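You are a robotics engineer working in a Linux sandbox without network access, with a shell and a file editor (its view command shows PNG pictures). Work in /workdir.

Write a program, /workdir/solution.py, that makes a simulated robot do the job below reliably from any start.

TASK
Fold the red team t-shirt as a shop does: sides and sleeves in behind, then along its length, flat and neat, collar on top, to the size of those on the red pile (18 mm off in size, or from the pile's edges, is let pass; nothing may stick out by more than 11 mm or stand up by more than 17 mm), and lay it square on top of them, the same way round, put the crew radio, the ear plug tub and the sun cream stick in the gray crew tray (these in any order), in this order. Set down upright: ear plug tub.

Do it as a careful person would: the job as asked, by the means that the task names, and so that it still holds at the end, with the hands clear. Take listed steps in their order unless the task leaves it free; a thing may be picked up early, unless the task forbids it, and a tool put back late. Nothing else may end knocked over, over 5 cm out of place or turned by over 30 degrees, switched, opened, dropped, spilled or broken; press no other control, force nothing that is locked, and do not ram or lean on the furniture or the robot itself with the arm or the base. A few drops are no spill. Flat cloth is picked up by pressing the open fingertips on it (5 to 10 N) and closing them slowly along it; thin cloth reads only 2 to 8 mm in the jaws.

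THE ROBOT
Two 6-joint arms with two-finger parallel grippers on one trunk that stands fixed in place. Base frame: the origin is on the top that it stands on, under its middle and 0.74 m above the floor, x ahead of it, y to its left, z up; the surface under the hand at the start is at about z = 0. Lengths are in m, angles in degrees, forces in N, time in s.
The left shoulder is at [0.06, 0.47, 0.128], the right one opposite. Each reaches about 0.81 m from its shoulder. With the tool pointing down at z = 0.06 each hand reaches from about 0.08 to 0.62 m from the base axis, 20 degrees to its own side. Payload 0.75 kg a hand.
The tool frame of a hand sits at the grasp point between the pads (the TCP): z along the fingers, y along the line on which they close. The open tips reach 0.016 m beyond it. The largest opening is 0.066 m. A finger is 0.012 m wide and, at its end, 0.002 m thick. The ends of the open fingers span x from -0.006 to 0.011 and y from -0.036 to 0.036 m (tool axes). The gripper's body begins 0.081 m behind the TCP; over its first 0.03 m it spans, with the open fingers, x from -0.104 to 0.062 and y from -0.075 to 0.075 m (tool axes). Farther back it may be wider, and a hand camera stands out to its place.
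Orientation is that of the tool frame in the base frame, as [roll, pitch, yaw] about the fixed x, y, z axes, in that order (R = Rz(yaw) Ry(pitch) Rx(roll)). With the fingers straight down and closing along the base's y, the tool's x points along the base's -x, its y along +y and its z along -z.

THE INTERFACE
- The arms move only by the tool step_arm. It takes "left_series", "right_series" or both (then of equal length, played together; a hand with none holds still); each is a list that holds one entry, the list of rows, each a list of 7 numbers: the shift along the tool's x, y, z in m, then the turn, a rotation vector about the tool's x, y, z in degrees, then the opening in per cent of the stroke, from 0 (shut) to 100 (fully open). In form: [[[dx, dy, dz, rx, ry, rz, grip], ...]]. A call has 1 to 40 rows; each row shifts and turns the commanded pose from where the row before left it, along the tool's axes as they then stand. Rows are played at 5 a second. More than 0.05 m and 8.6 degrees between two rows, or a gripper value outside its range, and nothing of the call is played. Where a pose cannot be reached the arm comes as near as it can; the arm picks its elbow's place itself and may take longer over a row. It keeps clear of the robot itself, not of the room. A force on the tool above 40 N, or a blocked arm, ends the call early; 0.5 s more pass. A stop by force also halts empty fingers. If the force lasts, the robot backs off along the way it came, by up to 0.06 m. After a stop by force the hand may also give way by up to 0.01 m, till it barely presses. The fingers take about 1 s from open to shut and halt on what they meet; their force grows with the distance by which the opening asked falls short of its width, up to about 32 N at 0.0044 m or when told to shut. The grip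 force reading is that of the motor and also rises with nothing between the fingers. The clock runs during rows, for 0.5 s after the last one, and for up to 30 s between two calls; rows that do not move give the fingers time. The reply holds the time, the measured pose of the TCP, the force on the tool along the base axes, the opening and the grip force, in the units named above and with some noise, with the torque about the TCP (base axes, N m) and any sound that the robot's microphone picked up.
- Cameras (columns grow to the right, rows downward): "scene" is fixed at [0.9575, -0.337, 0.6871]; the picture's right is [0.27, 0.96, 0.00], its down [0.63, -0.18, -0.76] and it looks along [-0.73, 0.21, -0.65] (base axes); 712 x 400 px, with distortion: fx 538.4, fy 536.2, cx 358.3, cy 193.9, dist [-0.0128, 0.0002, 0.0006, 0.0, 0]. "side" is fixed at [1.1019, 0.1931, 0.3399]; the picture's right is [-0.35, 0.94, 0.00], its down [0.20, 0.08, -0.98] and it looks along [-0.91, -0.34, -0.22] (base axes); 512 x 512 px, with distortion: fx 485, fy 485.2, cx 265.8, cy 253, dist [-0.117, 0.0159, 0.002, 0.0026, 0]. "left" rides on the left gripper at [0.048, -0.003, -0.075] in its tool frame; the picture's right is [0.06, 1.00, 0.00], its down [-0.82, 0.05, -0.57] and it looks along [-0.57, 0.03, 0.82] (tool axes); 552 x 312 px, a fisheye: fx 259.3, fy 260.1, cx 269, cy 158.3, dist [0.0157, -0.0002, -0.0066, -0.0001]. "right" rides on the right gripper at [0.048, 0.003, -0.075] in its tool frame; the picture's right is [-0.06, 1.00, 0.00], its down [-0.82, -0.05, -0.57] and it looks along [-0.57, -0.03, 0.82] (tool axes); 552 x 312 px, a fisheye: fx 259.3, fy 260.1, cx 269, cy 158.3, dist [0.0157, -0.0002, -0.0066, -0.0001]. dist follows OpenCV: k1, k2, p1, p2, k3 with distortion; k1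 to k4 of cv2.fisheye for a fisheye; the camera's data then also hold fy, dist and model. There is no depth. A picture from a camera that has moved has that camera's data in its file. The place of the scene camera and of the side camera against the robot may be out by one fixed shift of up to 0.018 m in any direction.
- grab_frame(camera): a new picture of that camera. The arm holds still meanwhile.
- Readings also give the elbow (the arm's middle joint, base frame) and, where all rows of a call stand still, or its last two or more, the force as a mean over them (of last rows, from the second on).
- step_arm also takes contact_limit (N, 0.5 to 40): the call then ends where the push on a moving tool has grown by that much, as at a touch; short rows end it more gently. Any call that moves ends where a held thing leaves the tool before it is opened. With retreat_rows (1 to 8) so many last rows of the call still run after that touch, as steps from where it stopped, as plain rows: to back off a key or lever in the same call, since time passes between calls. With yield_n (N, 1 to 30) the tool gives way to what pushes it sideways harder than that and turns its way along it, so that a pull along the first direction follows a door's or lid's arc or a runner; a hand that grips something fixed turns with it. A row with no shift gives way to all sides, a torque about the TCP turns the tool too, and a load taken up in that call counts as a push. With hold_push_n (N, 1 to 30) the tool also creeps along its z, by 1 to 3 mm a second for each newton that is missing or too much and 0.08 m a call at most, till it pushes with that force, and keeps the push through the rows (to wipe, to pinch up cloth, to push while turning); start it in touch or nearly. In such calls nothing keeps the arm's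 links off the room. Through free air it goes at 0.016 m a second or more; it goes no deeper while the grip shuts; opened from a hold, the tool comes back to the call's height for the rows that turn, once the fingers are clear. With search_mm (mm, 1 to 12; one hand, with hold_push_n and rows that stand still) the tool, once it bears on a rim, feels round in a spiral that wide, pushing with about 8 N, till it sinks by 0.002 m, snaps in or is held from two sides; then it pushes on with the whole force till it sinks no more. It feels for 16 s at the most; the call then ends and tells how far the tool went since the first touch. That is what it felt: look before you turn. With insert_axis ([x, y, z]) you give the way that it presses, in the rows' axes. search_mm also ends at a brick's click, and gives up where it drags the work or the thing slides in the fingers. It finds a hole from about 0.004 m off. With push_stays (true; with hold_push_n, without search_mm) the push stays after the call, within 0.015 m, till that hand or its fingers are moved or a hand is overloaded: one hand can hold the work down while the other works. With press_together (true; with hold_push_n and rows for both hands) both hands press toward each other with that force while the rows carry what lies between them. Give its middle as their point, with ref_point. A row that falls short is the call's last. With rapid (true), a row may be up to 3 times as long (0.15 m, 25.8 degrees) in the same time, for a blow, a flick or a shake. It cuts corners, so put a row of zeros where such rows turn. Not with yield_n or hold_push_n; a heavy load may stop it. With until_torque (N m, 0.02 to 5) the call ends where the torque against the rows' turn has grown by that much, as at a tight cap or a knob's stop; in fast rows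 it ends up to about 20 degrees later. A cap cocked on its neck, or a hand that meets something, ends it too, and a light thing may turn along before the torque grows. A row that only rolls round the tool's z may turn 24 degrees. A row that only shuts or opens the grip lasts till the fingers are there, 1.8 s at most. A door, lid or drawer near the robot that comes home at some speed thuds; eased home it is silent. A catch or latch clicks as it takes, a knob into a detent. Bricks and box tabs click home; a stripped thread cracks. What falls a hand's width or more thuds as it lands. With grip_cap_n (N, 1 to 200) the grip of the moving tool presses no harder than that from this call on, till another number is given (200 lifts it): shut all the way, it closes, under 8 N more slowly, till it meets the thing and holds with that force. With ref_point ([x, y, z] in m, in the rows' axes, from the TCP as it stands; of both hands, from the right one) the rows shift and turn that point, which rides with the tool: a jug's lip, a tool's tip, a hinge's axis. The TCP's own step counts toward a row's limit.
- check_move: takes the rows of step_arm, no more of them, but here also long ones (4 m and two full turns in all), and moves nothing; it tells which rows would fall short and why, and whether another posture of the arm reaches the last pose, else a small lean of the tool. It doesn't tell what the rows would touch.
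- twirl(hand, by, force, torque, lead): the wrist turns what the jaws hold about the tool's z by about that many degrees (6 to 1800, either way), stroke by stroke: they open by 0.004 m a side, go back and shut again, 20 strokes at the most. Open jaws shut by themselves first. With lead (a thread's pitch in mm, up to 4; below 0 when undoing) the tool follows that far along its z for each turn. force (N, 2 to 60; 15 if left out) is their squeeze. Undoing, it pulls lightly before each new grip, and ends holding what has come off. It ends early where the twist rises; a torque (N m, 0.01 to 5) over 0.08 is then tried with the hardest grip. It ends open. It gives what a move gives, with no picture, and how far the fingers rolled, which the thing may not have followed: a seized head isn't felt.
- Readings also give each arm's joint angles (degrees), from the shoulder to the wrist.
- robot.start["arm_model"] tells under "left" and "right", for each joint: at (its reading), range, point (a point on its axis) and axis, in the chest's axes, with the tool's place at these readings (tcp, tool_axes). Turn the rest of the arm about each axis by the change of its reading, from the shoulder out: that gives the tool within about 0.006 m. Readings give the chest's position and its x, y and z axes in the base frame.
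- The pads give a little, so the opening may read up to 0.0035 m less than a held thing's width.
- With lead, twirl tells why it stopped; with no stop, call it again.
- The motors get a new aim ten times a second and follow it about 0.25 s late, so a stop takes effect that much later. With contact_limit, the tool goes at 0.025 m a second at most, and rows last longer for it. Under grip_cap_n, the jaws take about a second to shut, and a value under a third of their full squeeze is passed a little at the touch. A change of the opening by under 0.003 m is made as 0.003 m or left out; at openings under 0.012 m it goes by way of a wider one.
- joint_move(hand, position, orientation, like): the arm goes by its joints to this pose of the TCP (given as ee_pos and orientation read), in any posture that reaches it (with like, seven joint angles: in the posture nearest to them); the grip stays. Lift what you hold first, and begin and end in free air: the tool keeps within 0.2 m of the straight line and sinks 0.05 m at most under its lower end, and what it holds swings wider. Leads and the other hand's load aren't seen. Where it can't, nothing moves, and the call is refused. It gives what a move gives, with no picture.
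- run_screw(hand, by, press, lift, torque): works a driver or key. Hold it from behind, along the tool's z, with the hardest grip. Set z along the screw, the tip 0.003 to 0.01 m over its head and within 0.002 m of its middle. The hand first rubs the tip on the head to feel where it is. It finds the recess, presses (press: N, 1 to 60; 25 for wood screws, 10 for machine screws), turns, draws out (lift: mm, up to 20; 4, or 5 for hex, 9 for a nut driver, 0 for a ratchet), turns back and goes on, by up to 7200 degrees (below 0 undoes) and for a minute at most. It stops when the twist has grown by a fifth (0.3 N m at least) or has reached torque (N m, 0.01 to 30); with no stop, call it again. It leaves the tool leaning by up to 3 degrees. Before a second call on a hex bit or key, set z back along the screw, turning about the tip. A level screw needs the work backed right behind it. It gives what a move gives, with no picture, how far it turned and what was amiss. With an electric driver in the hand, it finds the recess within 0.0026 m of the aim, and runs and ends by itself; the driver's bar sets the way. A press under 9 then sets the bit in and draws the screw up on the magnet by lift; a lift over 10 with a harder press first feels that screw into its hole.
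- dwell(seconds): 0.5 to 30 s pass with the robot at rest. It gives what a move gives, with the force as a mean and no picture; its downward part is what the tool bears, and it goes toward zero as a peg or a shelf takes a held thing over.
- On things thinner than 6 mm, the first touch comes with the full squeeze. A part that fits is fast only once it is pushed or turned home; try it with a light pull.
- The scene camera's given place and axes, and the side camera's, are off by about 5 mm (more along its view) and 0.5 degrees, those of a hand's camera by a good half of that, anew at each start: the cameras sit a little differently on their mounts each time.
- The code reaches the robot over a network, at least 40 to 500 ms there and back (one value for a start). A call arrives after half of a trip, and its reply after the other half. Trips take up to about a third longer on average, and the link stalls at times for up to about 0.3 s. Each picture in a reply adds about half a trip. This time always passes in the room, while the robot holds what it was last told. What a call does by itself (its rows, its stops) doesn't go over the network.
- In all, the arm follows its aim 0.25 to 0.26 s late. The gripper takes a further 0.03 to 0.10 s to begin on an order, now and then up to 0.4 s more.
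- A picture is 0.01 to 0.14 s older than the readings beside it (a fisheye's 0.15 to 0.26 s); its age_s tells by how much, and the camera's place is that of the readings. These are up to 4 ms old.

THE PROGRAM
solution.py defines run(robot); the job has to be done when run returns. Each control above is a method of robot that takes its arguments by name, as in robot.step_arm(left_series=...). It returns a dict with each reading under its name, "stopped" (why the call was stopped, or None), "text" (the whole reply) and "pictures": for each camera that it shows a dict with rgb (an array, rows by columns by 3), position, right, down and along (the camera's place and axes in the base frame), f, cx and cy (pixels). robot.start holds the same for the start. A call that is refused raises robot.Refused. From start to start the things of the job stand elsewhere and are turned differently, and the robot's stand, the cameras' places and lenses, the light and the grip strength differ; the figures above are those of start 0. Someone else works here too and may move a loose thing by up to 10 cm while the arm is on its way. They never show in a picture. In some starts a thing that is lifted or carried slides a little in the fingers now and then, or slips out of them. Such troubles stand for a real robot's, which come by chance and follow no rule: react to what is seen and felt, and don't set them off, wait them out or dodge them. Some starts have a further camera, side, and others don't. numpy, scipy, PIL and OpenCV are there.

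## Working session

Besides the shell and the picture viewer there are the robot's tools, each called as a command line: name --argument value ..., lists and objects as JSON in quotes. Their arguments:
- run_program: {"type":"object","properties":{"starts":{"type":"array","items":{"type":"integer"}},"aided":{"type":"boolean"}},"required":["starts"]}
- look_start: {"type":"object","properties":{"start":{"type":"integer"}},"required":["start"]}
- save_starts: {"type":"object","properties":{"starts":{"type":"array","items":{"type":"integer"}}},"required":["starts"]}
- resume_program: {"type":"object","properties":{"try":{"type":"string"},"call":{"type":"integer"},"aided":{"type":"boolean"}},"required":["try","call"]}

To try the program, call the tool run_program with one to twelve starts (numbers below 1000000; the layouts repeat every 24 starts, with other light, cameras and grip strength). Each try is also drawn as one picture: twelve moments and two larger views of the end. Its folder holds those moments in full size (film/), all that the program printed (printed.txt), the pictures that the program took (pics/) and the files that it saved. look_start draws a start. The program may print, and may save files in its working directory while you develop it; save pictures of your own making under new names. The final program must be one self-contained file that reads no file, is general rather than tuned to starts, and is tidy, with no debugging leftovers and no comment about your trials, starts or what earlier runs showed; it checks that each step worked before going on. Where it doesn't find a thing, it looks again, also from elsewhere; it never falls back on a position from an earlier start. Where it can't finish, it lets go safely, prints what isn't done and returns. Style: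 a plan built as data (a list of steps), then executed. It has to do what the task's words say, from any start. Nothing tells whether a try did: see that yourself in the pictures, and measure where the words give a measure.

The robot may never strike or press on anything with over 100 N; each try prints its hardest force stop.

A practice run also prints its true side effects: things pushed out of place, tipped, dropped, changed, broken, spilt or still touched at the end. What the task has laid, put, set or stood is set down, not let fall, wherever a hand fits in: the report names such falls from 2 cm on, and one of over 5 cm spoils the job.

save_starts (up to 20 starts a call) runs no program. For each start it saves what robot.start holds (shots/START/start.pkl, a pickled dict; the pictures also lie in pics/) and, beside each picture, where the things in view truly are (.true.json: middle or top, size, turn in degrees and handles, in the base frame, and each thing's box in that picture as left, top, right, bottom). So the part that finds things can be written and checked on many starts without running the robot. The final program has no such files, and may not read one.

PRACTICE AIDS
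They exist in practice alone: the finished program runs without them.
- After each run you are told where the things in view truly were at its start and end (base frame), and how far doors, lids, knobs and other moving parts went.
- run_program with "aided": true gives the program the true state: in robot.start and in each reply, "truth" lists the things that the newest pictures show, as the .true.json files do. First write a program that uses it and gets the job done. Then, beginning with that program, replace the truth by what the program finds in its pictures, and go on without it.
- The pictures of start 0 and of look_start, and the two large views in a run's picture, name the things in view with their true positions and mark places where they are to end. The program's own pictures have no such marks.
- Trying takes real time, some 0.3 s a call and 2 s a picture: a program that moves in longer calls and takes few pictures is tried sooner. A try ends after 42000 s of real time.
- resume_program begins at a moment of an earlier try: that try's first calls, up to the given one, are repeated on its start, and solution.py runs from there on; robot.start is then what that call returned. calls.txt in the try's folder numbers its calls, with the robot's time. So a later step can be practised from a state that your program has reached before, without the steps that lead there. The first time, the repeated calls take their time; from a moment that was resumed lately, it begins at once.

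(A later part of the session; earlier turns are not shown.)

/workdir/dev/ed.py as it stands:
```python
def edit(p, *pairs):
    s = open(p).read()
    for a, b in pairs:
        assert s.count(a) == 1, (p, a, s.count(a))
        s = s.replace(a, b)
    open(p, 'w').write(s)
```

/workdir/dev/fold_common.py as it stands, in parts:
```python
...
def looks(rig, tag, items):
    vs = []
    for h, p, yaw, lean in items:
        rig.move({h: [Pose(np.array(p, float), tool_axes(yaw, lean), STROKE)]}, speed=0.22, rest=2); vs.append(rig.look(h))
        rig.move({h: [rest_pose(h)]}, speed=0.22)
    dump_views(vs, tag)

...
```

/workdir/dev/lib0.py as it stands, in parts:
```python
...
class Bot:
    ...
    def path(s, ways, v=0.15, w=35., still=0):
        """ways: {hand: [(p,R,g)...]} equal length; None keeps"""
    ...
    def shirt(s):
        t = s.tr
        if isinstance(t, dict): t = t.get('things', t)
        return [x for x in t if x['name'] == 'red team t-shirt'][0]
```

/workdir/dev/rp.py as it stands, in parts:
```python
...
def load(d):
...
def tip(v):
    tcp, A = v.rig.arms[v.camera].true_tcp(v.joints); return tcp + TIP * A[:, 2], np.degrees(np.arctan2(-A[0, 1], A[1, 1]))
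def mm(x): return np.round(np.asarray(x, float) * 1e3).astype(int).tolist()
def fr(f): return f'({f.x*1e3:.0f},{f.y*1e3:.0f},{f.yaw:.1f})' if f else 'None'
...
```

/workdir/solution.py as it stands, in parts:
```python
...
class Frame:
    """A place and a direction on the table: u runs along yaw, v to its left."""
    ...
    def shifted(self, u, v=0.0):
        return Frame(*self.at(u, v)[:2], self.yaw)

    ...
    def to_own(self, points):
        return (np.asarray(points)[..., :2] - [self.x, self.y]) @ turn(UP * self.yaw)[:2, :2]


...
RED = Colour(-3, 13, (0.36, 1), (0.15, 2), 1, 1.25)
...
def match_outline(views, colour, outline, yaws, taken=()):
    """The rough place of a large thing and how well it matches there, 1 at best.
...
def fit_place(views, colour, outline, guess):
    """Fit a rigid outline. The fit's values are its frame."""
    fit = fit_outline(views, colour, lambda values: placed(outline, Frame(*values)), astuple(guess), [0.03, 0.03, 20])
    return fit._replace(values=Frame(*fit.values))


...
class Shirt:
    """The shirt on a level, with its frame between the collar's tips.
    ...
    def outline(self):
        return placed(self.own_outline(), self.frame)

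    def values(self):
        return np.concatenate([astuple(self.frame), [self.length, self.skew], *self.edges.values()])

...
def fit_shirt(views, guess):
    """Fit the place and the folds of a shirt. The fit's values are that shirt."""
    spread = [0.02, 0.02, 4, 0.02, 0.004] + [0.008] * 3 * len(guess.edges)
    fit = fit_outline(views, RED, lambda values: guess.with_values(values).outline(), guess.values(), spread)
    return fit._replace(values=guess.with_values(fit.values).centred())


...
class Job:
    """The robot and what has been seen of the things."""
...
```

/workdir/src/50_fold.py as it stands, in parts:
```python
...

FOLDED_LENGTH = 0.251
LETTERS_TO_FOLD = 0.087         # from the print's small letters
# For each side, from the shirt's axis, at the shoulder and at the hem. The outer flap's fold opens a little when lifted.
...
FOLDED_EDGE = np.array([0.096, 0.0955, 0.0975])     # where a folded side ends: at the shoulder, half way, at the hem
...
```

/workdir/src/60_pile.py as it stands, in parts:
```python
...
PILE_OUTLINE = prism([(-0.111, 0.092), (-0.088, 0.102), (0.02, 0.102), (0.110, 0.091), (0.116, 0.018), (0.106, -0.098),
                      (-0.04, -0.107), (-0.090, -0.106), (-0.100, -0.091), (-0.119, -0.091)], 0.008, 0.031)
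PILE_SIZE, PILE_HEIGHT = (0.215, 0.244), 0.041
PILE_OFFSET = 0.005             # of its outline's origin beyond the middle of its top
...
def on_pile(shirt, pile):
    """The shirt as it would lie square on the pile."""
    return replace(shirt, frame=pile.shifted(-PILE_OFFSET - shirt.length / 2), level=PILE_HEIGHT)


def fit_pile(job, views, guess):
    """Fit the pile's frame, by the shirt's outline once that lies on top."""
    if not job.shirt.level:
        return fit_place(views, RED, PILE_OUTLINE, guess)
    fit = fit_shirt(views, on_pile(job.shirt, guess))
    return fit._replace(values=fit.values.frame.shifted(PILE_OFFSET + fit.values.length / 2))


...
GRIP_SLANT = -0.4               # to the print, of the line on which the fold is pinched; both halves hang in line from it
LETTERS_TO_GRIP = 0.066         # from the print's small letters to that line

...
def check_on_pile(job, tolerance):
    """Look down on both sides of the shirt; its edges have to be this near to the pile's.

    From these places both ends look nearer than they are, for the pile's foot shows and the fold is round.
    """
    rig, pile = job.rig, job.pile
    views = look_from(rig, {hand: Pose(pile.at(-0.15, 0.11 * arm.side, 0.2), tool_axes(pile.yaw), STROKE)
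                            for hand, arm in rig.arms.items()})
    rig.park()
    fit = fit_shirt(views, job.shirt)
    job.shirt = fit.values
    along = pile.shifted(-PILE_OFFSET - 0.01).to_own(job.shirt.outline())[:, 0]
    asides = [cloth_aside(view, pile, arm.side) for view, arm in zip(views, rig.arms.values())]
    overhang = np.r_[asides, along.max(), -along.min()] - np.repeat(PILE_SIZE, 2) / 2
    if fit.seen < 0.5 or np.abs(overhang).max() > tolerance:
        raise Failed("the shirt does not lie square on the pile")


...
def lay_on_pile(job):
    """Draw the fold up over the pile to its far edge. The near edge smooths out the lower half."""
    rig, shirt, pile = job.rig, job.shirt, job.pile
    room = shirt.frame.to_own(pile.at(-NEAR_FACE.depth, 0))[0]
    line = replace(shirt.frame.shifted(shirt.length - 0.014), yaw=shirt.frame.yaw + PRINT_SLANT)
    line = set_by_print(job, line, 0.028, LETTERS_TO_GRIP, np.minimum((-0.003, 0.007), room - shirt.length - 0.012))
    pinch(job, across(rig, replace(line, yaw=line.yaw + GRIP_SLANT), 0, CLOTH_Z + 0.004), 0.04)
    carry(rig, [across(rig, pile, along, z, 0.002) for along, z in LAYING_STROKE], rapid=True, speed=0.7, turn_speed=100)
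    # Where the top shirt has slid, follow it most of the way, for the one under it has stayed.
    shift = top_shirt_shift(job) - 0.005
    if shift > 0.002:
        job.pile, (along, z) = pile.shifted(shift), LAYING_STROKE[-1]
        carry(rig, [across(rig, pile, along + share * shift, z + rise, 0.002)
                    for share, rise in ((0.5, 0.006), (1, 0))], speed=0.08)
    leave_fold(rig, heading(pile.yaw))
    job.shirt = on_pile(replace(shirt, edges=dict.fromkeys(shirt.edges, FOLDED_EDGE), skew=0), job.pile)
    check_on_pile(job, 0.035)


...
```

```bash
cd /workdir && export OMP_NUM_THREADS=1; python3 - <<'E'
import sys; sys.path.insert(0,'dev')
from ed import edit
edit('src/60_pile.py',
 ("""    fit = fit_shirt(views, job.shirt)
    job.shirt = fit.values
    along = pile.shifted(-PILE_OFFSET - 0.01).to_own(job.shirt.outline())[:, 0]
""","""    # Only the place is kept: the far end is hard to see against the floor, and a wrong length would mislead later looks.
    fit = fit_shirt(views, on_pile(job.shirt, pile))
    job.shirt = replace(job.shirt, frame=fit.values.frame)
    along = pile.shifted(-PILE_OFFSET - 0.01).to_own(fit.values.outline())[:, 0]
"""),
 ("job.shirt = on_pile(replace(shirt, edges=dict.fromkeys(shirt.edges, FOLDED_EDGE), skew=0), job.pile)",
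  "job.shirt = on_pile(Shirt(job.pile, PILE_SIZE[1], dict.fromkeys(shirt.edges, FOLDED_EDGE)), job.pile)"),
 ("LETTERS_TO_GRIP = 0.066         #","LETTERS_TO_GRIP = 0.0645        #"))
edit('src/50_fold.py',("FOLDED_LENGTH = 0.251","FOLDED_LENGTH = 0.25"),("LETTERS_TO_FOLD = 0.087         #","LETTERS_TO_FOLD = 0.0855        #"))
E
cat > dev/vf.py <<'E'
import sys; sys.path.insert(0,'/workdir/dev')
from rp import *
from multiprocessing import Pool
G=check_on_pile.__globals__
def one(d):
    rig,views=load(d)
    pairs=[(a,b) for a,b in zip(views,views[1:]) if a.camera=='left' and b.camera=='right' and b.n==a.n+1 and abs(tip(a)[1]-tip(b)[1])<8 and abs(tip(a)[0][2]-.2)<.012 and a.n>100]
    a,b=pairs[0]; g=Frame(*((tip(a)[0]+tip(b)[0])/2)[:2],(tip(a)[1]+tip(b)[1])/2).shifted(.15)
    pv=[v for v in views if v.n<a.n and v.camera=='left' and tip(v)[0][2]>.235][-1]
    job=Job(rig); job.pile=fit_place([pv],RED,PILE_OUTLINE,g).values; rig.park=lambda *a:None
    old=job.shirt=on_pile(Shirt(job.pile,PILE_SIZE[1],dict.fromkeys((-1,1),FOLDED_EDGE)),job.pile); o=[]
    for i,pr in enumerate(pairs):
        G['look_from']=lambda *a:list(pr)
        try: check_on_pile(job,.018 if i==len(pairs)-1 else .035); o.append('ok')
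        except Failed: o.append('FAIL')
        old=fit_shirt(list(pr),old).values
    v=[v for v in views if v.camera=='left'][-1]; q,_=match_outline([v],RED,PILE_OUTLINE,range(-45,46,5))
    new=fit_pile(job,[v],q); job.shirt=old; f=fit_pile(job,[v],q)
    return f'{d[-3:]} {o} old {fr(f.values)} {f.seen:.2f} new {fr(new.values)} {new.seen:.2f}'
if __name__=='__main__':
    print('\n'.join(Pool(4).map(one,[d for a in sys.argv[1:] for d in sorted(glob.glob(f'/workdir/runs/{a}_*'))])))
E
time python3 dev/vf.py 157 158; cat src/[0-9]*.py > solution.py; python3 -m py_compile solution.py; diff solution.py dev/final_157.py; cp solution.py dev/final_159.py; cp -r src src_old25
```

```text
672 ['ok', 'ok', 'ok'] old (339,549,25.9) 0.85 new (339,549,25.9) 0.87
673 ['ok', 'ok', 'ok'] old (359,492,6.2) 0.90 new (359,492,6.3) 0.90
674 ['ok', 'ok'] old (390,403,3.1) 0.83 new (391,402,3.5) 0.85
675 ['ok', 'ok', 'ok'] old (406,475,3.8) 0.88 new (406,475,3.8) 0.88
676 ['ok', 'ok', 'ok'] old (382,494,-9.3) 0.92 new (382,494,-9.3) 0.92
677 ['ok', 'ok', 'ok'] old (381,480,8.9) 0.87 new (381,480,8.9) 0.87
678 ['ok', 'ok', 'ok'] old (314,494,29.1) 0.85 new (314,494,29.1) 0.85
679 ['ok', 'ok'] old (370,481,19.9) 0.87 new (370,481,19.9) 0.87
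680 ['ok', 'ok', 'ok'] old (352,479,-15.8) 0.87 new (352,479,-15.8) 0.88
681 ['ok', 'ok', 'ok'] old (366,528,-11.7) 0.78 new (366,528,-11.7) 0.78
682 ['ok', 'ok', 'ok'] old (408,480,16.8) 0.92 new (408,480,16.8) 0.92
683 ['ok', 'ok', 'ok'] old (424,493,7.3) 0.91 new (424,493,7.3) 0.91
684 ['ok', 'ok', 'ok'] old (394,458,2.6) 0.96 new (394,458,2.6) 0.96
685 ['ok', 'ok', 'ok'] old (475,430,-2.0) 0.86 new (475,430,-2.0) 0.87
686 ['ok', 'ok', 'ok'] old (356,428,18.7) 0.90 new (356,428,18.7) 0.90
687 ['ok', 'ok', 'ok'] old (420,472,6.2) 0.90 new (420,472,6.2) 0.90
688 ['ok', 'ok', 'ok'] old (382,485,-11.7) 0.91 new (382,485,-11.6) 0.91
689 ['ok', 'ok', 'ok'] old (348,506,22.9) 0.89 new (348,506,22.9) 0.89
690 ['ok', 'ok', 'ok'] old (400,423,-8.2) 0.90 new (400,423,-8.2) 0.91
691 ['ok', 'ok', 'ok'] old (384,474,11.4) 0.92 new (384,474,11.4) 0.92
692 ['ok', 'ok', 'ok'] old (324,533,27.7) 0.95 new (324,533,27.7) 0.96
693 ['ok', 'ok'] old (512,478,18.4) 0.76 new (512,478,18.4) 0.76
694 ['ok', 'ok', 'ok'] old (375,479,10.9) 0.89 new (375,479,10.9) 0.89
695 ['ok', 'ok', 'ok'] old (425,525,12.5) 0.81 new (425,525,12.4) 0.81
703,704c703,704
< FOLDED_LENGTH = 0.25
< LETTERS_TO_FOLD = 0.0855        # from the print's small letters
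---
> FOLDED_LENGTH = 0.251
> LETTERS_TO_FOLD = 0.087         # from the print's small letters
1053c1053
< LETTERS_TO_GRIP = 0.0645        # from the print's small letters to that line
---
> LETTERS_TO_GRIP = 0.066         # from the print's small letters to that line
1072,1075c1072,1074
<     # Only the place is kept: the far end is hard to see against the floor, and a wrong length would mislead later looks.
<     fit = fit_shirt(views, on_pile(job.shirt, pile))
<     job.shirt = replace(job.shirt, frame=fit.values.frame)
<     along = pile.shifted(-PILE_OFFSET - 0.01).to_own(fit.values.outline())[:, 0]
---
>     fit = fit_shirt(views, job.shirt)
>     job.shirt = fit.values
>     along = pile.shifted(-PILE_OFFSET - 0.01).to_own(job.shirt.outline())[:, 0]
1107c1106
<     job.shirt = on_pile(Shirt(job.pile, PILE_SIZE[1], dict.fromkeys(shirt.edges, FOLDED_EDGE)), job.pile)
---
>     job.shirt = on_pile(replace(shirt, edges=dict.fromkeys(shirt.edges, FOLDED_EDGE), skew=0), job.pile)
real	0m34.738s
user	1m6.239s
sys	0m1.834s
```

```bash
cd /workdir && export OMP_NUM_THREADS=1; cat > dev/d693d.py <<'E'
import sys; sys.path.insert(0,'/workdir/dev')
from rp import *
from multiprocessing import Pool
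rig,views=load('/workdir/runs/158_start693'); V={v.n:v for v in views}
def one(k):
    r=np.random.default_rng(k); pile=Frame(*(np.array([.504,.027,-1.9])+r.normal(0,[.002,.002,.7])))
    S0=S=on_pile(Shirt(pile,.244,{1:FOLDED_EDGE,-1:FOLDED_EDGE}),pile); new=[]
    for pr in ((164,165),(177,178)):
        S=fit_shirt([V[n] for n in pr],S).values; new.append(fit_shirt([V[n] for n in pr],S0).values.length)
    return mm([S.length]+new)
R=np.array(Pool(4).map(one,range(40)))
for n,c in zip(('old, 2nd check','new, 1st check','new, 2nd check'),R.T): print(n,sorted(c.tolist()))
E
time python3 dev/d693d.py; sed -n 175,215p src/30_vision.py
```

```text
old, 2nd check [189, 189, 189, 189, 189, 189, 189, 189, 189, 189, 189, 189, 189, 189, 189, 189, 189, 189, 189, 189, 189, 189, 189, 189, 189, 189, 189, 189, 189, 189, 189, 189, 189, 189, 189, 189, 189, 189, 189, 189]
new, 1st check [235, 235, 235, 235, 235, 235, 235, 235, 235, 235, 235, 235, 235, 235, 235, 235, 235, 235, 235, 235, 235, 235, 235, 235, 235, 235, 235, 235, 235, 235, 235, 235, 235, 235, 235, 235, 235, 235, 235, 235]
new, 2nd check [247, 247, 247, 247, 247, 247, 247, 247, 247, 247, 247, 247, 247, 247, 247, 247, 247, 247, 247, 247, 247, 247, 247, 247, 247, 247, 247, 247, 247, 247, 247, 247, 247, 247, 247, 247, 247, 247, 247, 247]
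        outline = outline_for(values)
        levels = np.minimum(outline, np.roll(outline, -1, 0))[:, 2:]
        sides, crossings = [], []
        for view, rays, points, outward in edges:
            distances = side_distances(points, outline[:, :2]) + (outward @ normals(outline[:, :2]).T < 0.7)
            keep, side = distances.min(1) < 0.035, distances.argmin(1)
            sides.append(side[keep])
            crossings.append(np.stack([view.on_level(rays[keep], z) for z in levels[side[keep]].T], 1))
        return np.concatenate(sides), np.concatenate(crossings)

    def residuals_for(values):
        side, crossings = pairs_at(values)

        def residuals(values):
            corners = outline_for(values)[:, :2]
            return 1000 * ((crossings - corners[side, None]) * normals(corners)[side, None]).sum(-1).min(1)
        return residuals

    values, misfit = robust_fit(residuals_for, start, spread, [20, 20, 14, 10, 7, 5, 4, 3, 2, 2, 1.5, 1.5])
    close = pairs_at(values)[1][np.abs(misfit) < 4].reshape(-1, 2)
    if len(close) < 20:
        return Fit(values, np.inf, 0.0)
    gaps = np.linalg.norm(points_along(outline_for(values)[:, :2])[:, None] - close, axis=-1).min(1)
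    return Fit(values, np.median(np.abs(misfit)), np.mean(gaps < 0.006))


def fit_place(views, colour, outline, guess):
    """Fit a rigid outline. The fit's values are its frame."""
    fit = fit_outline(views, colour, lambda values: placed(outline, Frame(*values)), astuple(guess), [0.03, 0.03, 20])
    return fit._replace(values=Frame(*fit.values))


real	0m8.642s
user	0m13.995s
sys	0m0.323s
```

run_program --starts '[696,697,698,699,700,701,702,703,704,705,706,707]'

```text
start 696: the program ran to its end; ended at 463 s after 270 calls; force stops 0; side effects: none; picture: runs/159_start696/film.png
truly, at the start (base frame, m): red team t-shirt middle [0.321, 0.1, 0.002], its own corners (two of the hem, then the upper outer ends) [[0.581, -0.082, 0.002], [0.581, 0.282, 0.003], [0.194, 0.374, 0.003], [0.194, -0.174, 0.003]], the middle of its top edge [0.097, 0.1, 0.002], 100% lying open; crew radio middle [0.506, -0.208, 0.015], turned 96.0 degrees; gray crew tray top [0.335, -0.3, 0.004], turned 90.0 degrees; ear plug tub middle [0.49, -0.286, 0.023], turned 103.0 degrees; sun cream stick middle [0.475, -0.392, 0.035], turned 111.0 degrees; folded team t-shirt middle [0.342, 0.545, 0.031], turned 118.0 degrees; folded team t-shirt middle [0.346, 0.542, 0.01], turned 116.0 degrees; gray crew tray middle [0.335, -0.3, 0.015], turned 90.0 degrees
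truly, at the end (base frame, m): red team t-shirt middle [0.345, 0.553, 0.053], its own corners (two of the hem, then the upper outer ends) [[0.237, 0.489, 0.05], [0.224, 0.516, 0.053], [0.337, 0.472, 0.062], [0.286, 0.601, 0.051]], the middle of its top edge [0.251, 0.493, 0.051], 26% lying open; crew radio middle [0.32, -0.268, 0.019], turned 90.0 degrees; gray crew tray top [0.335, -0.3, 0.004], turned 90.0 degrees; ear plug tub middle [0.375, -0.343, 0.027], turned 63.0 degrees; sun cream stick middle [0.288, -0.347, 0.039], turned 121.0 degrees; gray crew tray middle [0.335, -0.3, 0.015], turned 90.0 degrees; folded team t-shirt middle [0.336, 0.554, 0.031], turned 118.0 degrees; folded team t-shirt middle [0.335, 0.554, 0.01], turned 117.0 degrees

start 697: the program ran to its end; ended at 525 s after 299 calls; force stops 0; side effects: none; picture: runs/159_start697/film.png
truly, at the start (base frame, m): red team t-shirt middle [0.321, 0.05, 0.002], its own corners (two of the hem, then the upper outer ends) [[0.581, -0.132, 0.002], [0.581, 0.232, 0.003], [0.194, 0.324, 0.003], [0.194, -0.224, 0.003]], the middle of its top edge [0.097, 0.05, 0.002], 100% lying open; crew radio middle [0.417, -0.208, 0.015], turned 77.0 degrees; gray crew tray top [0.335, -0.35, 0.004], turned 90.0 degrees; ear plug tub middle [0.501, -0.335, 0.023], turned 73.0 degrees; sun cream stick middle [0.539, -0.415, 0.035], turned 76.0 degrees; gray crew tray middle [0.335, -0.35, 0.015], turned 90.0 degrees
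truly, at the end (base frame, m): red team t-shirt middle [0.358, 0.488, 0.052], its own corners (two of the hem, then the upper outer ends) [[0.232, 0.425, 0.047], [0.224, 0.493, 0.049], [0.318, 0.423, 0.06], [0.323, 0.552, 0.051]], the middle of its top edge [0.247, 0.476, 0.049], 27% lying open; crew radio middle [0.317, -0.322, 0.019], turned 89.0 degrees; gray crew tray top [0.335, -0.35, 0.004], turned 90.0 degrees; ear plug tub middle [0.375, -0.397, 0.027], turned 62.0 degrees; sun cream stick middle [0.29, -0.4, 0.039], turned 76.0 degrees; folded team t-shirt middle [0.355, 0.499, 0.031], turned 93.0 degrees; gray crew tray middle [0.335, -0.35, 0.015], turned 90.0 degrees; folded team t-shirt middle [0.351, 0.496, 0.01], turned 92.0 degrees
crew radio: the move ended early: stopped in row 3 (right hand): the held thing left the tool; the commanded pose is now the measured one; trying again

start 698: the program ran to its end; ended at 535 s after 286 calls; force stops 0; side effects: none; picture: runs/159_start698/film.png
truly, at the start (base frame, m): red team t-shirt middle [0.321, 0.0, 0.002], its own corners (two of the hem, then the upper outer ends) [[0.581, -0.182, 0.002], [0.581, 0.182, 0.003], [0.194, 0.274, 0.003], [0.194, -0.274, 0.003]], the middle of its top edge [0.097, 0.0, 0.002], 100% lying open; crew radio middle [0.384, -0.236, 0.015], turned 80.0 degrees; gray crew tray top [0.335, -0.4, 0.004], turned 90.0 degrees; ear plug tub middle [0.477, -0.397, 0.023], turned 66.0 degrees; sun cream stick middle [0.53, -0.316, 0.035], turned 85.0 degrees; folded team t-shirt middle [0.406, 0.4, 0.031], turned 89.0 degrees; folded team t-shirt middle [0.409, 0.398, 0.01], turned 87.0 degrees; gray crew tray middle [0.335, -0.4, 0.015],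 turned 90.0 degrees
truly, at the end (base frame, m): red team t-shirt middle [0.413, 0.398, 0.052], its own corners (two of the hem, then the upper outer ends) [[0.288, 0.352, 0.05], [0.288, 0.409, 0.053], [0.374, 0.328, 0.056], [0.37, 0.464, 0.051]], the middle of its top edge [0.299, 0.399, 0.05], 26% lying open; crew radio middle [0.319, -0.369, 0.019], turned 90.0 degrees; gray crew tray top [0.335, -0.4, 0.004], turned 90.0 degrees; ear plug tub middle [0.376, -0.445, 0.027], turned 106.0 degrees; sun cream stick middle [0.289, -0.45, 0.039], turned 96.0 degrees; folded team t-shirt middle [0.404, 0.401, 0.031], turned 92.0 degrees; folded team t-shirt middle [0.401, 0.399, 0.01], turned 91.0 degrees; gray crew tray middle [0.335, -0.4, 0.015], turned 90.0 degrees
crew radio: the move ended early: stopped in row 3 (right hand): the held thing left the tool; the commanded pose is now the measured one; trying again

start 699: the program ran to its end; ended at 544 s after 270 calls; force stops 0; side effects: none; picture: runs/159_start699/film.png
truly, at the start (base frame, m): red team t-shirt middle [0.321, 0.1, 0.002], its own corners (two of the hem, then the upper outer ends) [[0.581, -0.082, 0.002], [0.581, 0.282, 0.003], [0.194, 0.374, 0.003], [0.194, -0.174, 0.003]], the middle of its top edge [0.097, 0.1, 0.002], 100% lying open; crew radio middle [0.499, -0.222, 0.015], turned 85.0 degrees; gray crew tray top [0.335, -0.3, 0.004], turned 90.0 degrees; ear plug tub middle [0.527, -0.3, 0.023], turned 117.0 degrees; sun cream stick middle [0.49, -0.369, 0.035], turned 118.0 degrees; gray crew tray middle [0.335, -0.3, 0.015], turned 90.0 degrees
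truly, at the end (base frame, m): red team t-shirt middle [0.411, 0.471, 0.052], its own corners (two of the hem, then the upper outer ends) [[0.285, 0.412, 0.051], [0.28, 0.498, 0.052], [0.367, 0.414, 0.055], [0.377, 0.521, 0.051]], the middle of its top edge [0.302, 0.471, 0.047], 28% lying open; crew radio middle [0.318, -0.268, 0.019], turned 90.0 degrees; gray crew tray top [0.335, -0.3, 0.004], turned 90.0 degrees; ear plug tub middle [0.377, -0.345, 0.027], turned 107.0 degrees; sun cream stick middle [0.29, -0.348, 0.039], turned 127.0 degrees; folded team t-shirt middle [0.401, 0.468, 0.031], turned 94.0 degrees; gray crew tray middle [0.335, -0.3, 0.015], turned 90.0 degrees; folded team t-shirt middle [0.4, 0.465, 0.01], turned 91.0 degrees

start 700: the program ran to its end; ended at 470 s after 275 calls; force stops 0; side effects: none; picture: runs/159_start700/film.png
truly, at the start (base frame, m): red team t-shirt middle [0.321, 0.05, 0.002], its own corners (two of the hem, then the upper outer ends) [[0.581, -0.132, 0.002], [0.581, 0.232, 0.003], [0.194, 0.324, 0.003], [0.194, -0.224, 0.003]], the middle of its top edge [0.097, 0.05, 0.002], 100% lying open; crew radio middle [0.504, -0.226, 0.015], turned 84.0 degrees; gray crew tray top [0.335, -0.35, 0.004], turned 90.0 degrees; ear plug tub middle [0.504, -0.359, 0.023], turned 110.0 degrees; sun cream stick middle [0.48, -0.448, 0.035], turned 98.0 degrees; folded team t-shirt middle [0.397, 0.485, 0.031], turned 78.0 degrees; folded team t-shirt middle [0.399, 0.486, 0.01], turned 75.0 degrees; gray crew tray middle [0.335, -0.35, 0.015], turned 90.0 degrees
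truly, at the end (base frame, m): red team t-shirt middle [0.411, 0.491, 0.052], its own corners (two of the hem, then the upper outer ends) [[0.275, 0.463, 0.051], [0.301, 0.548, 0.052], [0.355, 0.459, 0.058], [0.368, 0.536, 0.051]], the middle of its top edge [0.307, 0.524, 0.048], 28% lying open; crew radio middle [0.318, -0.319, 0.019], turned 90.0 degrees; gray crew tray top [0.335, -0.35, 0.004], turned 90.0 degrees; ear plug tub middle [0.377, -0.393, 0.027], turned 152.0 degrees; sun cream stick middle [0.289, -0.4, 0.039], turned 108.0 degrees; gray crew tray middle [0.335, -0.35, 0.015], turned 90.0 degrees; folded team t-shirt middle [0.401, 0.49, 0.031], turned 82.0 degrees; folded team t-shirt middle [0.398, 0.498, 0.01], turned 80.0 degrees
ear plug tub: it has been moved; trying again

start 701: the program ran to its end; ended at 551 s after 297 calls; force stops 0; side effects: none; picture: runs/159_start701/film.png
truly, at the start (base frame, m): red team t-shirt middle [0.321, 0.05, 0.002], its own corners (two of the hem, then the upper outer ends) [[0.581, -0.132, 0.002], [0.581, 0.232, 0.003], [0.194, 0.324, 0.003], [0.194, -0.224, 0.003]], the middle of its top edge [0.097, 0.05, 0.002], 100% lying open; crew radio middle [0.503, -0.244, 0.015], turned 109.0 degrees; gray crew tray top [0.335, -0.35, 0.004], turned 90.0 degrees; ear plug tub middle [0.556, -0.337, 0.023], turned 82.0 degrees; sun cream stick middle [0.512, -0.41, 0.035], turned 86.0 degrees; folded team t-shirt middle [0.386, 0.475, 0.031], turned 94.0 degrees; folded team t-shirt middle [0.386, 0.469, 0.01], turned 92.0 degrees; gray crew tray middle [0.335, -0.35, 0.015], turned 90.0 degrees
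truly, at the end (base frame, m): red team t-shirt middle [0.389, 0.476, 0.053], its own corners (two of the hem, then the upper outer ends) [[0.276, 0.442, 0.051], [0.268, 0.47, 0.052], [0.345, 0.402, 0.055], [0.344, 0.536, 0.051]], the middle of its top edge [0.274, 0.456, 0.053], 26% lying open; crew radio middle [0.319, -0.318, 0.019], turned 90.0 degrees; gray crew tray top [0.335, -0.35, 0.004], turned 90.0 degrees; ear plug tub middle [0.377, -0.393, 0.027], turned 122.0 degrees; sun cream stick middle [0.289, -0.398, 0.039], turned 97.0 degrees; folded team t-shirt middle [0.382, 0.478, 0.031], turned 97.0 degrees; gray crew tray middle [0.335, -0.35, 0.015], turned 90.0 degrees; folded team t-shirt middle [0.379, 0.473, 0.01], turned 95.0 degrees
crew radio: it has been moved; trying again

start 702: the program ran to its end; ended at 494 s after 265 calls; force stops 0; side effects: none; picture: runs/159_start702/film.png
truly, at the start (base frame, m): red team t-shirt middle [0.321, 0.05, 0.002], its own corners (two of the hem, then the upper outer ends) [[0.581, -0.132, 0.002], [0.581, 0.232, 0.003], [0.194, 0.324, 0.003], [0.194, -0.224, 0.003]], the middle of its top edge [0.097, 0.05, 0.002], 100% lying open; crew radio middle [0.505, -0.224, 0.015], turned 74.0 degrees; gray crew tray top [0.335, -0.35, 0.004], turned 90.0 degrees; ear plug tub middle [0.508, -0.324, 0.023], turned 78.0 degrees; sun cream stick middle [0.516, -0.421, 0.035], turned 109.0 degrees; folded team t-shirt middle [0.322, 0.493, 0.031], turned 117.0 degrees; folded team t-shirt middle [0.325, 0.491, 0.01], turned 115.0 degrees; gray crew tray middle [0.335, -0.35, 0.015], turned 90.0 degrees
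truly, at the end (base frame, m): red team t-shirt middle [0.319, 0.497, 0.053], its own corners (two of the hem, then the upper outer ends) [[0.223, 0.401, 0.047], [0.203, 0.442, 0.053], [0.313, 0.428, 0.055], [0.26, 0.523, 0.052]], the middle of its top edge [0.225, 0.441, 0.053], 26% lying open; crew radio middle [0.32, -0.316, 0.019], turned 91.0 degrees; gray crew tray top [0.335, -0.35, 0.004], turned 90.0 degrees; ear plug tub middle [0.376, -0.391, 0.027], turned 118.0 degrees; sun cream stick middle [0.289, -0.395, 0.039], turned 120.0 degrees; folded team t-shirt middle [0.317, 0.499, 0.031], turned 119.0 degrees; folded team t-shirt middle [0.316, 0.498, 0.01], turned 118.0 degrees; gray crew tray middle [0.335, -0.35, 0.015], turned 90.0 degrees

start 703: the program ran to its end; ended at 543 s after 273 calls; force stops 0; side effects: none; picture: runs/159_start703/film.png
truly, at the start (base frame, m): red team t-shirt middle [0.371, 0.05, 0.002], its own corners (two of the hem, then the upper outer ends) [[0.631, -0.132, 0.002], [0.631, 0.232, 0.003], [0.244, 0.324, 0.003], [0.244, -0.224, 0.003]], the middle of its top edge [0.147, 0.05, 0.002], 100% lying open; crew radio middle [0.572, -0.248, 0.015], turned 88.0 degrees; gray crew tray top [0.385, -0.35, 0.004], turned 90.0 degrees; ear plug tub middle [0.521, -0.332, 0.023], turned 91.0 degrees; sun cream stick middle [0.578, -0.406, 0.035], turned 102.0 degrees; folded team t-shirt middle [0.373, 0.471, 0.031], turned 110.0 degrees; folded team t-shirt middle [0.375, 0.464, 0.01], turned 108.0 degrees; gray crew tray middle [0.385, -0.35, 0.015], turned 90.0 degrees
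truly, at the end (base frame, m): red team t-shirt middle [0.379, 0.476, 0.051], its own corners (two of the hem, then the upper outer ends) [[0.277, 0.381, 0.052], [0.251, 0.442, 0.054], [0.378, 0.396, 0.055], [0.33, 0.507, 0.051]], the middle of its top edge [0.275, 0.438, 0.051], 28% lying open; crew radio middle [0.366, -0.319, 0.019], turned 90.0 degrees; gray crew tray top [0.385, -0.35, 0.004], turned 90.0 degrees; ear plug tub middle [0.426, -0.397, 0.027], turned 130.0 degrees; sun cream stick middle [0.335, -0.399, 0.039], turned 112.0 degrees; folded team t-shirt middle [0.368, 0.472, 0.031], turned 115.0 degrees; folded team t-shirt middle [0.369, 0.473, 0.01], turned 115.0 degrees; gray crew tray middle [0.385, -0.35, 0.015], turned 90.0 degrees

start 704: the program ran to its end; ended at 11 s after 8 calls; force stops 0; side effects: none; picture: runs/159_start704/film.png
truly, at the start (base frame, m): red team t-shirt middle [0.321, 0.05, 0.002], its own corners (two of the hem, then the upper outer ends) [[0.581, -0.132, 0.002], [0.581, 0.232, 0.003], [0.194, 0.324, 0.003], [0.194, -0.224, 0.003]], the middle of its top edge [0.097, 0.05, 0.002], 100% lying open; crew radio middle [0.502, -0.259, 0.015], turned 82.0 degrees; gray crew tray top [0.335, -0.35, 0.004], turned 90.0 degrees; ear plug tub middle [0.541, -0.353, 0.023], turned 69.0 degrees; sun cream stick middle [0.482, -0.428, 0.035], turned 88.0 degrees; gray crew tray middle [0.335, -0.35, 0.015], turned 90.0 degrees
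truly, at the end (base frame, m): red team t-shirt middle [0.321, 0.05, 0.002], its own corners (two of the hem, then the upper outer ends) [[0.581, -0.132, 0.002], [0.581, 0.232, 0.003], [0.194, 0.324, 0.003], [0.194, -0.224, 0.003]], the middle of its top edge [0.097, 0.05, 0.002], 100% lying open; crew radio middle [0.502, -0.259, 0.015], turned 82.0 degrees; gray crew tray top [0.335, -0.35, 0.004], turned 90.0 degrees; ear plug tub middle [0.541, -0.353, 0.023], turned 69.0 degrees; sun cream stick middle [0.482, -0.428, 0.035], turned 88.0 degrees; gray crew tray middle [0.335, -0.35, 0.015], turned 90.0 degrees
Not done: find the open shirt (the move ended early: stopped in row 7 (left hand): the arm was blocked; the commanded pose is now the measured one)
The left hand could not be brought clear: the move ended early: out of reach
Not done: find the pile
Not done: fold the right side and sleeve in behind
Not done: fold the left side and sleeve in behind
Not done: fold the shirt along its length
Not done: bring the pile within reach of both hands
Not done: lay the shirt square on the pile
Not done: smooth the shirt flat
Not done: bring the shirt's edges in line with the pile's
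Not done: push the pile back to its place
Not done: put the sun cream stick in the tray
Not done: stand the ear plug tub in the tray
Not done: put the crew radio in the tray
Not done: see that all three are in the tray

start 705: the program ran to its end; ended at 546 s after 282 calls; force stops 0; side effects: none; picture: runs/159_start705/film.png
truly, at the start (base frame, m): red team t-shirt middle [0.371, 0.1, 0.002], its own corners (two of the hem, then the upper outer ends) [[0.631, -0.082, 0.002], [0.631, 0.282, 0.003], [0.244, 0.374, 0.003], [0.244, -0.174, 0.003]], the middle of its top edge [0.147, 0.1, 0.002], 100% lying open; crew radio middle [0.572, -0.193, 0.015], turned 92.0 degrees; gray crew tray top [0.385, -0.3, 0.004], turned 90.0 degrees; ear plug tub middle [0.528, -0.337, 0.023], turned 80.0 degrees; sun cream stick middle [0.548, -0.406, 0.035], turned 70.0 degrees; gray crew tray middle [0.385, -0.3, 0.015], turned 90.0 degrees
truly, at the end (base frame, m): red team t-shirt middle [0.371, 0.53, 0.052], its own corners (two of the hem, then the upper outer ends) [[0.23, 0.484, 0.051], [0.253, 0.565, 0.052], [0.313, 0.468, 0.061], [0.347, 0.598, 0.051]], the middle of its top edge [0.261, 0.557, 0.052], 27% lying open; crew radio middle [0.368, -0.267, 0.019], turned 89.0 degrees; gray crew tray top [0.385, -0.3, 0.004], turned 90.0 degrees; ear plug tub middle [0.423, -0.344, 0.027], turned 70.0 degrees; sun cream stick middle [0.335, -0.348, 0.039], turned 79.0 degrees; folded team t-shirt middle [0.36, 0.535, 0.031], turned 80.0 degrees; gray crew tray middle [0.385, -0.3, 0.015], turned 90.0 degrees; folded team t-shirt middle [0.359, 0.544, 0.01], turned 79.0 degrees

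start 706: the program ran to its end; ended at 497 s after 275 calls; force stops 0; side effects: none; picture: runs/159_start706/film.png
truly, at the start (base frame, m): red team t-shirt middle [0.321, 0.05, 0.002], its own corners (two of the hem, then the upper outer ends) [[0.581, -0.132, 0.002], [0.581, 0.232, 0.003], [0.194, 0.324, 0.003], [0.194, -0.224, 0.003]], the middle of its top edge [0.097, 0.05, 0.002], 100% lying open; crew radio middle [0.517, -0.218, 0.015], turned 97.0 degrees; gray crew tray top [0.335, -0.35, 0.004], turned 90.0 degrees; ear plug tub middle [0.475, -0.324, 0.023], turned 108.0 degrees; sun cream stick middle [0.548, -0.419, 0.035], turned 105.0 degrees; folded team t-shirt middle [0.397, 0.475, 0.031], turned 108.0 degrees; folded team t-shirt middle [0.399, 0.465, 0.01], turned 105.0 degrees; gray crew tray middle [0.335, -0.35, 0.015], turned 90.0 degrees
truly, at the end (base frame, m): red team t-shirt middle [0.397, 0.475, 0.052], its own corners (two of the hem, then the upper outer ends) [[0.285, 0.405, 0.049], [0.257, 0.479, 0.05], [0.374, 0.404, 0.055], [0.359, 0.484, 0.046]], the middle of its top edge [0.294, 0.433, 0.049], 29% lying open; crew radio middle [0.32, -0.319, 0.019], turned 90.0 degrees; gray crew tray top [0.335, -0.35, 0.004], turned 90.0 degrees; ear plug tub middle [0.378, -0.394, 0.027], turned 98.0 degrees; sun cream stick middle [0.29, -0.397, 0.039], turned 115.0 degrees; folded team t-shirt middle [0.393, 0.47, 0.031], turned 111.0 degrees; gray crew tray middle [0.335, -0.35, 0.015], turned 90.0 degrees; folded team t-shirt middle [0.392, 0.468, 0.01], turned 110.0 degrees

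start 707: the program ran to its end; ended at 443 s after 257 calls; force stops 0; side effects: none; picture: runs/159_start707/film.png
truly, at the start (base frame, m): red team t-shirt middle [0.321, 0.1, 0.002], its own corners (two of the hem, then the upper outer ends) [[0.581, -0.082, 0.002], [0.581, 0.282, 0.003], [0.194, 0.374, 0.003], [0.194, -0.174, 0.003]], the middle of its top edge [0.097, 0.1, 0.002], 100% lying open; crew radio middle [0.523, -0.219, 0.015], turned 91.0 degrees; gray crew tray top [0.335, -0.3, 0.004], turned 90.0 degrees; ear plug tub middle [0.53, -0.288, 0.023], turned 92.0 degrees; sun cream stick middle [0.504, -0.351, 0.035], turned 94.0 degrees; gray crew tray middle [0.335, -0.3, 0.015], turned 90.0 degrees
truly, at the end (base frame, m): red team t-shirt middle [0.428, 0.502, 0.052], its own corners (two of the hem, then the upper outer ends) [[0.298, 0.455, 0.049], [0.296, 0.527, 0.054], [0.403, 0.424, 0.064], [0.396, 0.542, 0.05]], the middle of its top edge [0.319, 0.493, 0.047], 27% lying open; crew radio middle [0.321, -0.27, 0.019], turned 91.0 degrees; gray crew tray top [0.335, -0.3, 0.004], turned 90.0 degrees; ear plug tub middle [0.377, -0.343, 0.027], turned 82.0 degrees; sun cream stick middle [0.29, -0.349, 0.039], turned 95.0 degrees; gray crew tray middle [0.335, -0.3, 0.015], turned 90.0 degrees; folded team t-shirt middle [0.416, 0.502, 0.031], turned 96.0 degrees; folded team t-shirt middle [0.412, 0.497, 0.01], turned 95.0 degrees
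```

```bash
cd /workdir; export OMP_NUM_THREADS=1; cat runs/159_start704/calls.txt; ls runs/159_start704/pics; python3 dev/fu.py 159; python3 dev/so.py 159; python3 dev/zn.py 159 696 697 698 699 700 701 702 703 705 706 707
```

```text
1 2.8 s joint_move
2 3.9 s joint_move
3 4.1 s grab_frame
4 6.7 s step_arm
5 7.5 s step_arm
6 8.8 s step_arm
7 9.6 s step_arm
8 10.5 s joint_move
000_left.json
000_left.png
000_right.json
000_right.png
000_scene.json
000_scene.png
000_side.json
000_side.png
003_scene.json
003_scene.png
159/696 lay w210 | L[105,105,98] R[106,102,99] w211 fit u[-136,117] v[-102,104] seen 0.87
159/697 lay w225 | L[106,106,98] R[121,112,106] w227 fit u[-138,117] v[-121,105] seen 0.89
159/698 lay w214 | L[104,105,99] R[108,101,98] w213 fit u[-134,119] v[-101,105] seen 0.92
159/699 lay w215 | L[109,106,104] R[105,102,101] w214 fit u[-132,116] v[-104,108] seen 0.94
159/700 lay w222 | L[111,106,101] R[106,103,104] w217 fit u[-135,118] v[-104,111] seen 0.89
159/701 lay w216 | L[106,105,98] R[107,103,97] w213 fit u[-134,115] v[-105,104] seen 0.91
159/702 lay w212 | L[103,103,97] R[106,102,95] w209 fit u[-139,111] v[-106,103] seen 0.96
159/703 lay w211 | L[106,106,98] R[106,103,101] w212 fit u[-137,115] v[-103,104] seen 0.94
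159/704 TypeError('astuple() should be called on dataclass instances')
159/705 lay w219 | L[105,105,99] R[109,104,101] w214 fit u[-136,116] v[-102,104] seen 0.95
159/706 lay w233 | L[113,108,102] R[109,107,101] w222 fit u[-136,113] v[-109,111] seen 0.86
159/707 lay w217 | L[108,106,100] R[104,100,95] w212 fit u[-134,115] v[-99,104] seen 0.88
159/696 size 248x204 fill 0.93 beyond median edge: near,far,left,right [7, 1, 3, 2]
159/697 size 253x214 fill 0.91 beyond median edge: near,far,left,right [4, 4, 6, 8]
159/698 size 249x208 fill 0.91 beyond median edge: near,far,left,right [4, 1, 3, 8]
159/699 size 250x210 fill 0.94 beyond median edge: near,far,left,right [5, 1, 3, 4]
159/700 size 247x219 fill 0.92 beyond median edge: near,far,left,right [7, 4, 4, 5]
159/701 size 248x204 fill 0.90 beyond median edge: near,far,left,right [11, 2, 3, 8]
159/702 size 251x205 fill 0.91 beyond median edge: near,far,left,right [4, 1, 3, 6]
159/703 size 250x210 fill 0.93 beyond median edge: near,far,left,right [4, 2, 3, 6]
159/704 TypeError('astuple() should be called on dataclass instances')
159/705 size 251x211 fill 0.91 beyond median edge: near,far,left,right [7, 1, 5, 9]
159/706 size 252x223 fill 0.90 beyond median edge: near,far,left,right [6, 4, 2, 19]
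159/707 size 248x210 fill 0.92 beyond median edge: near,far,left,right [5, 3, 8, 5]
```

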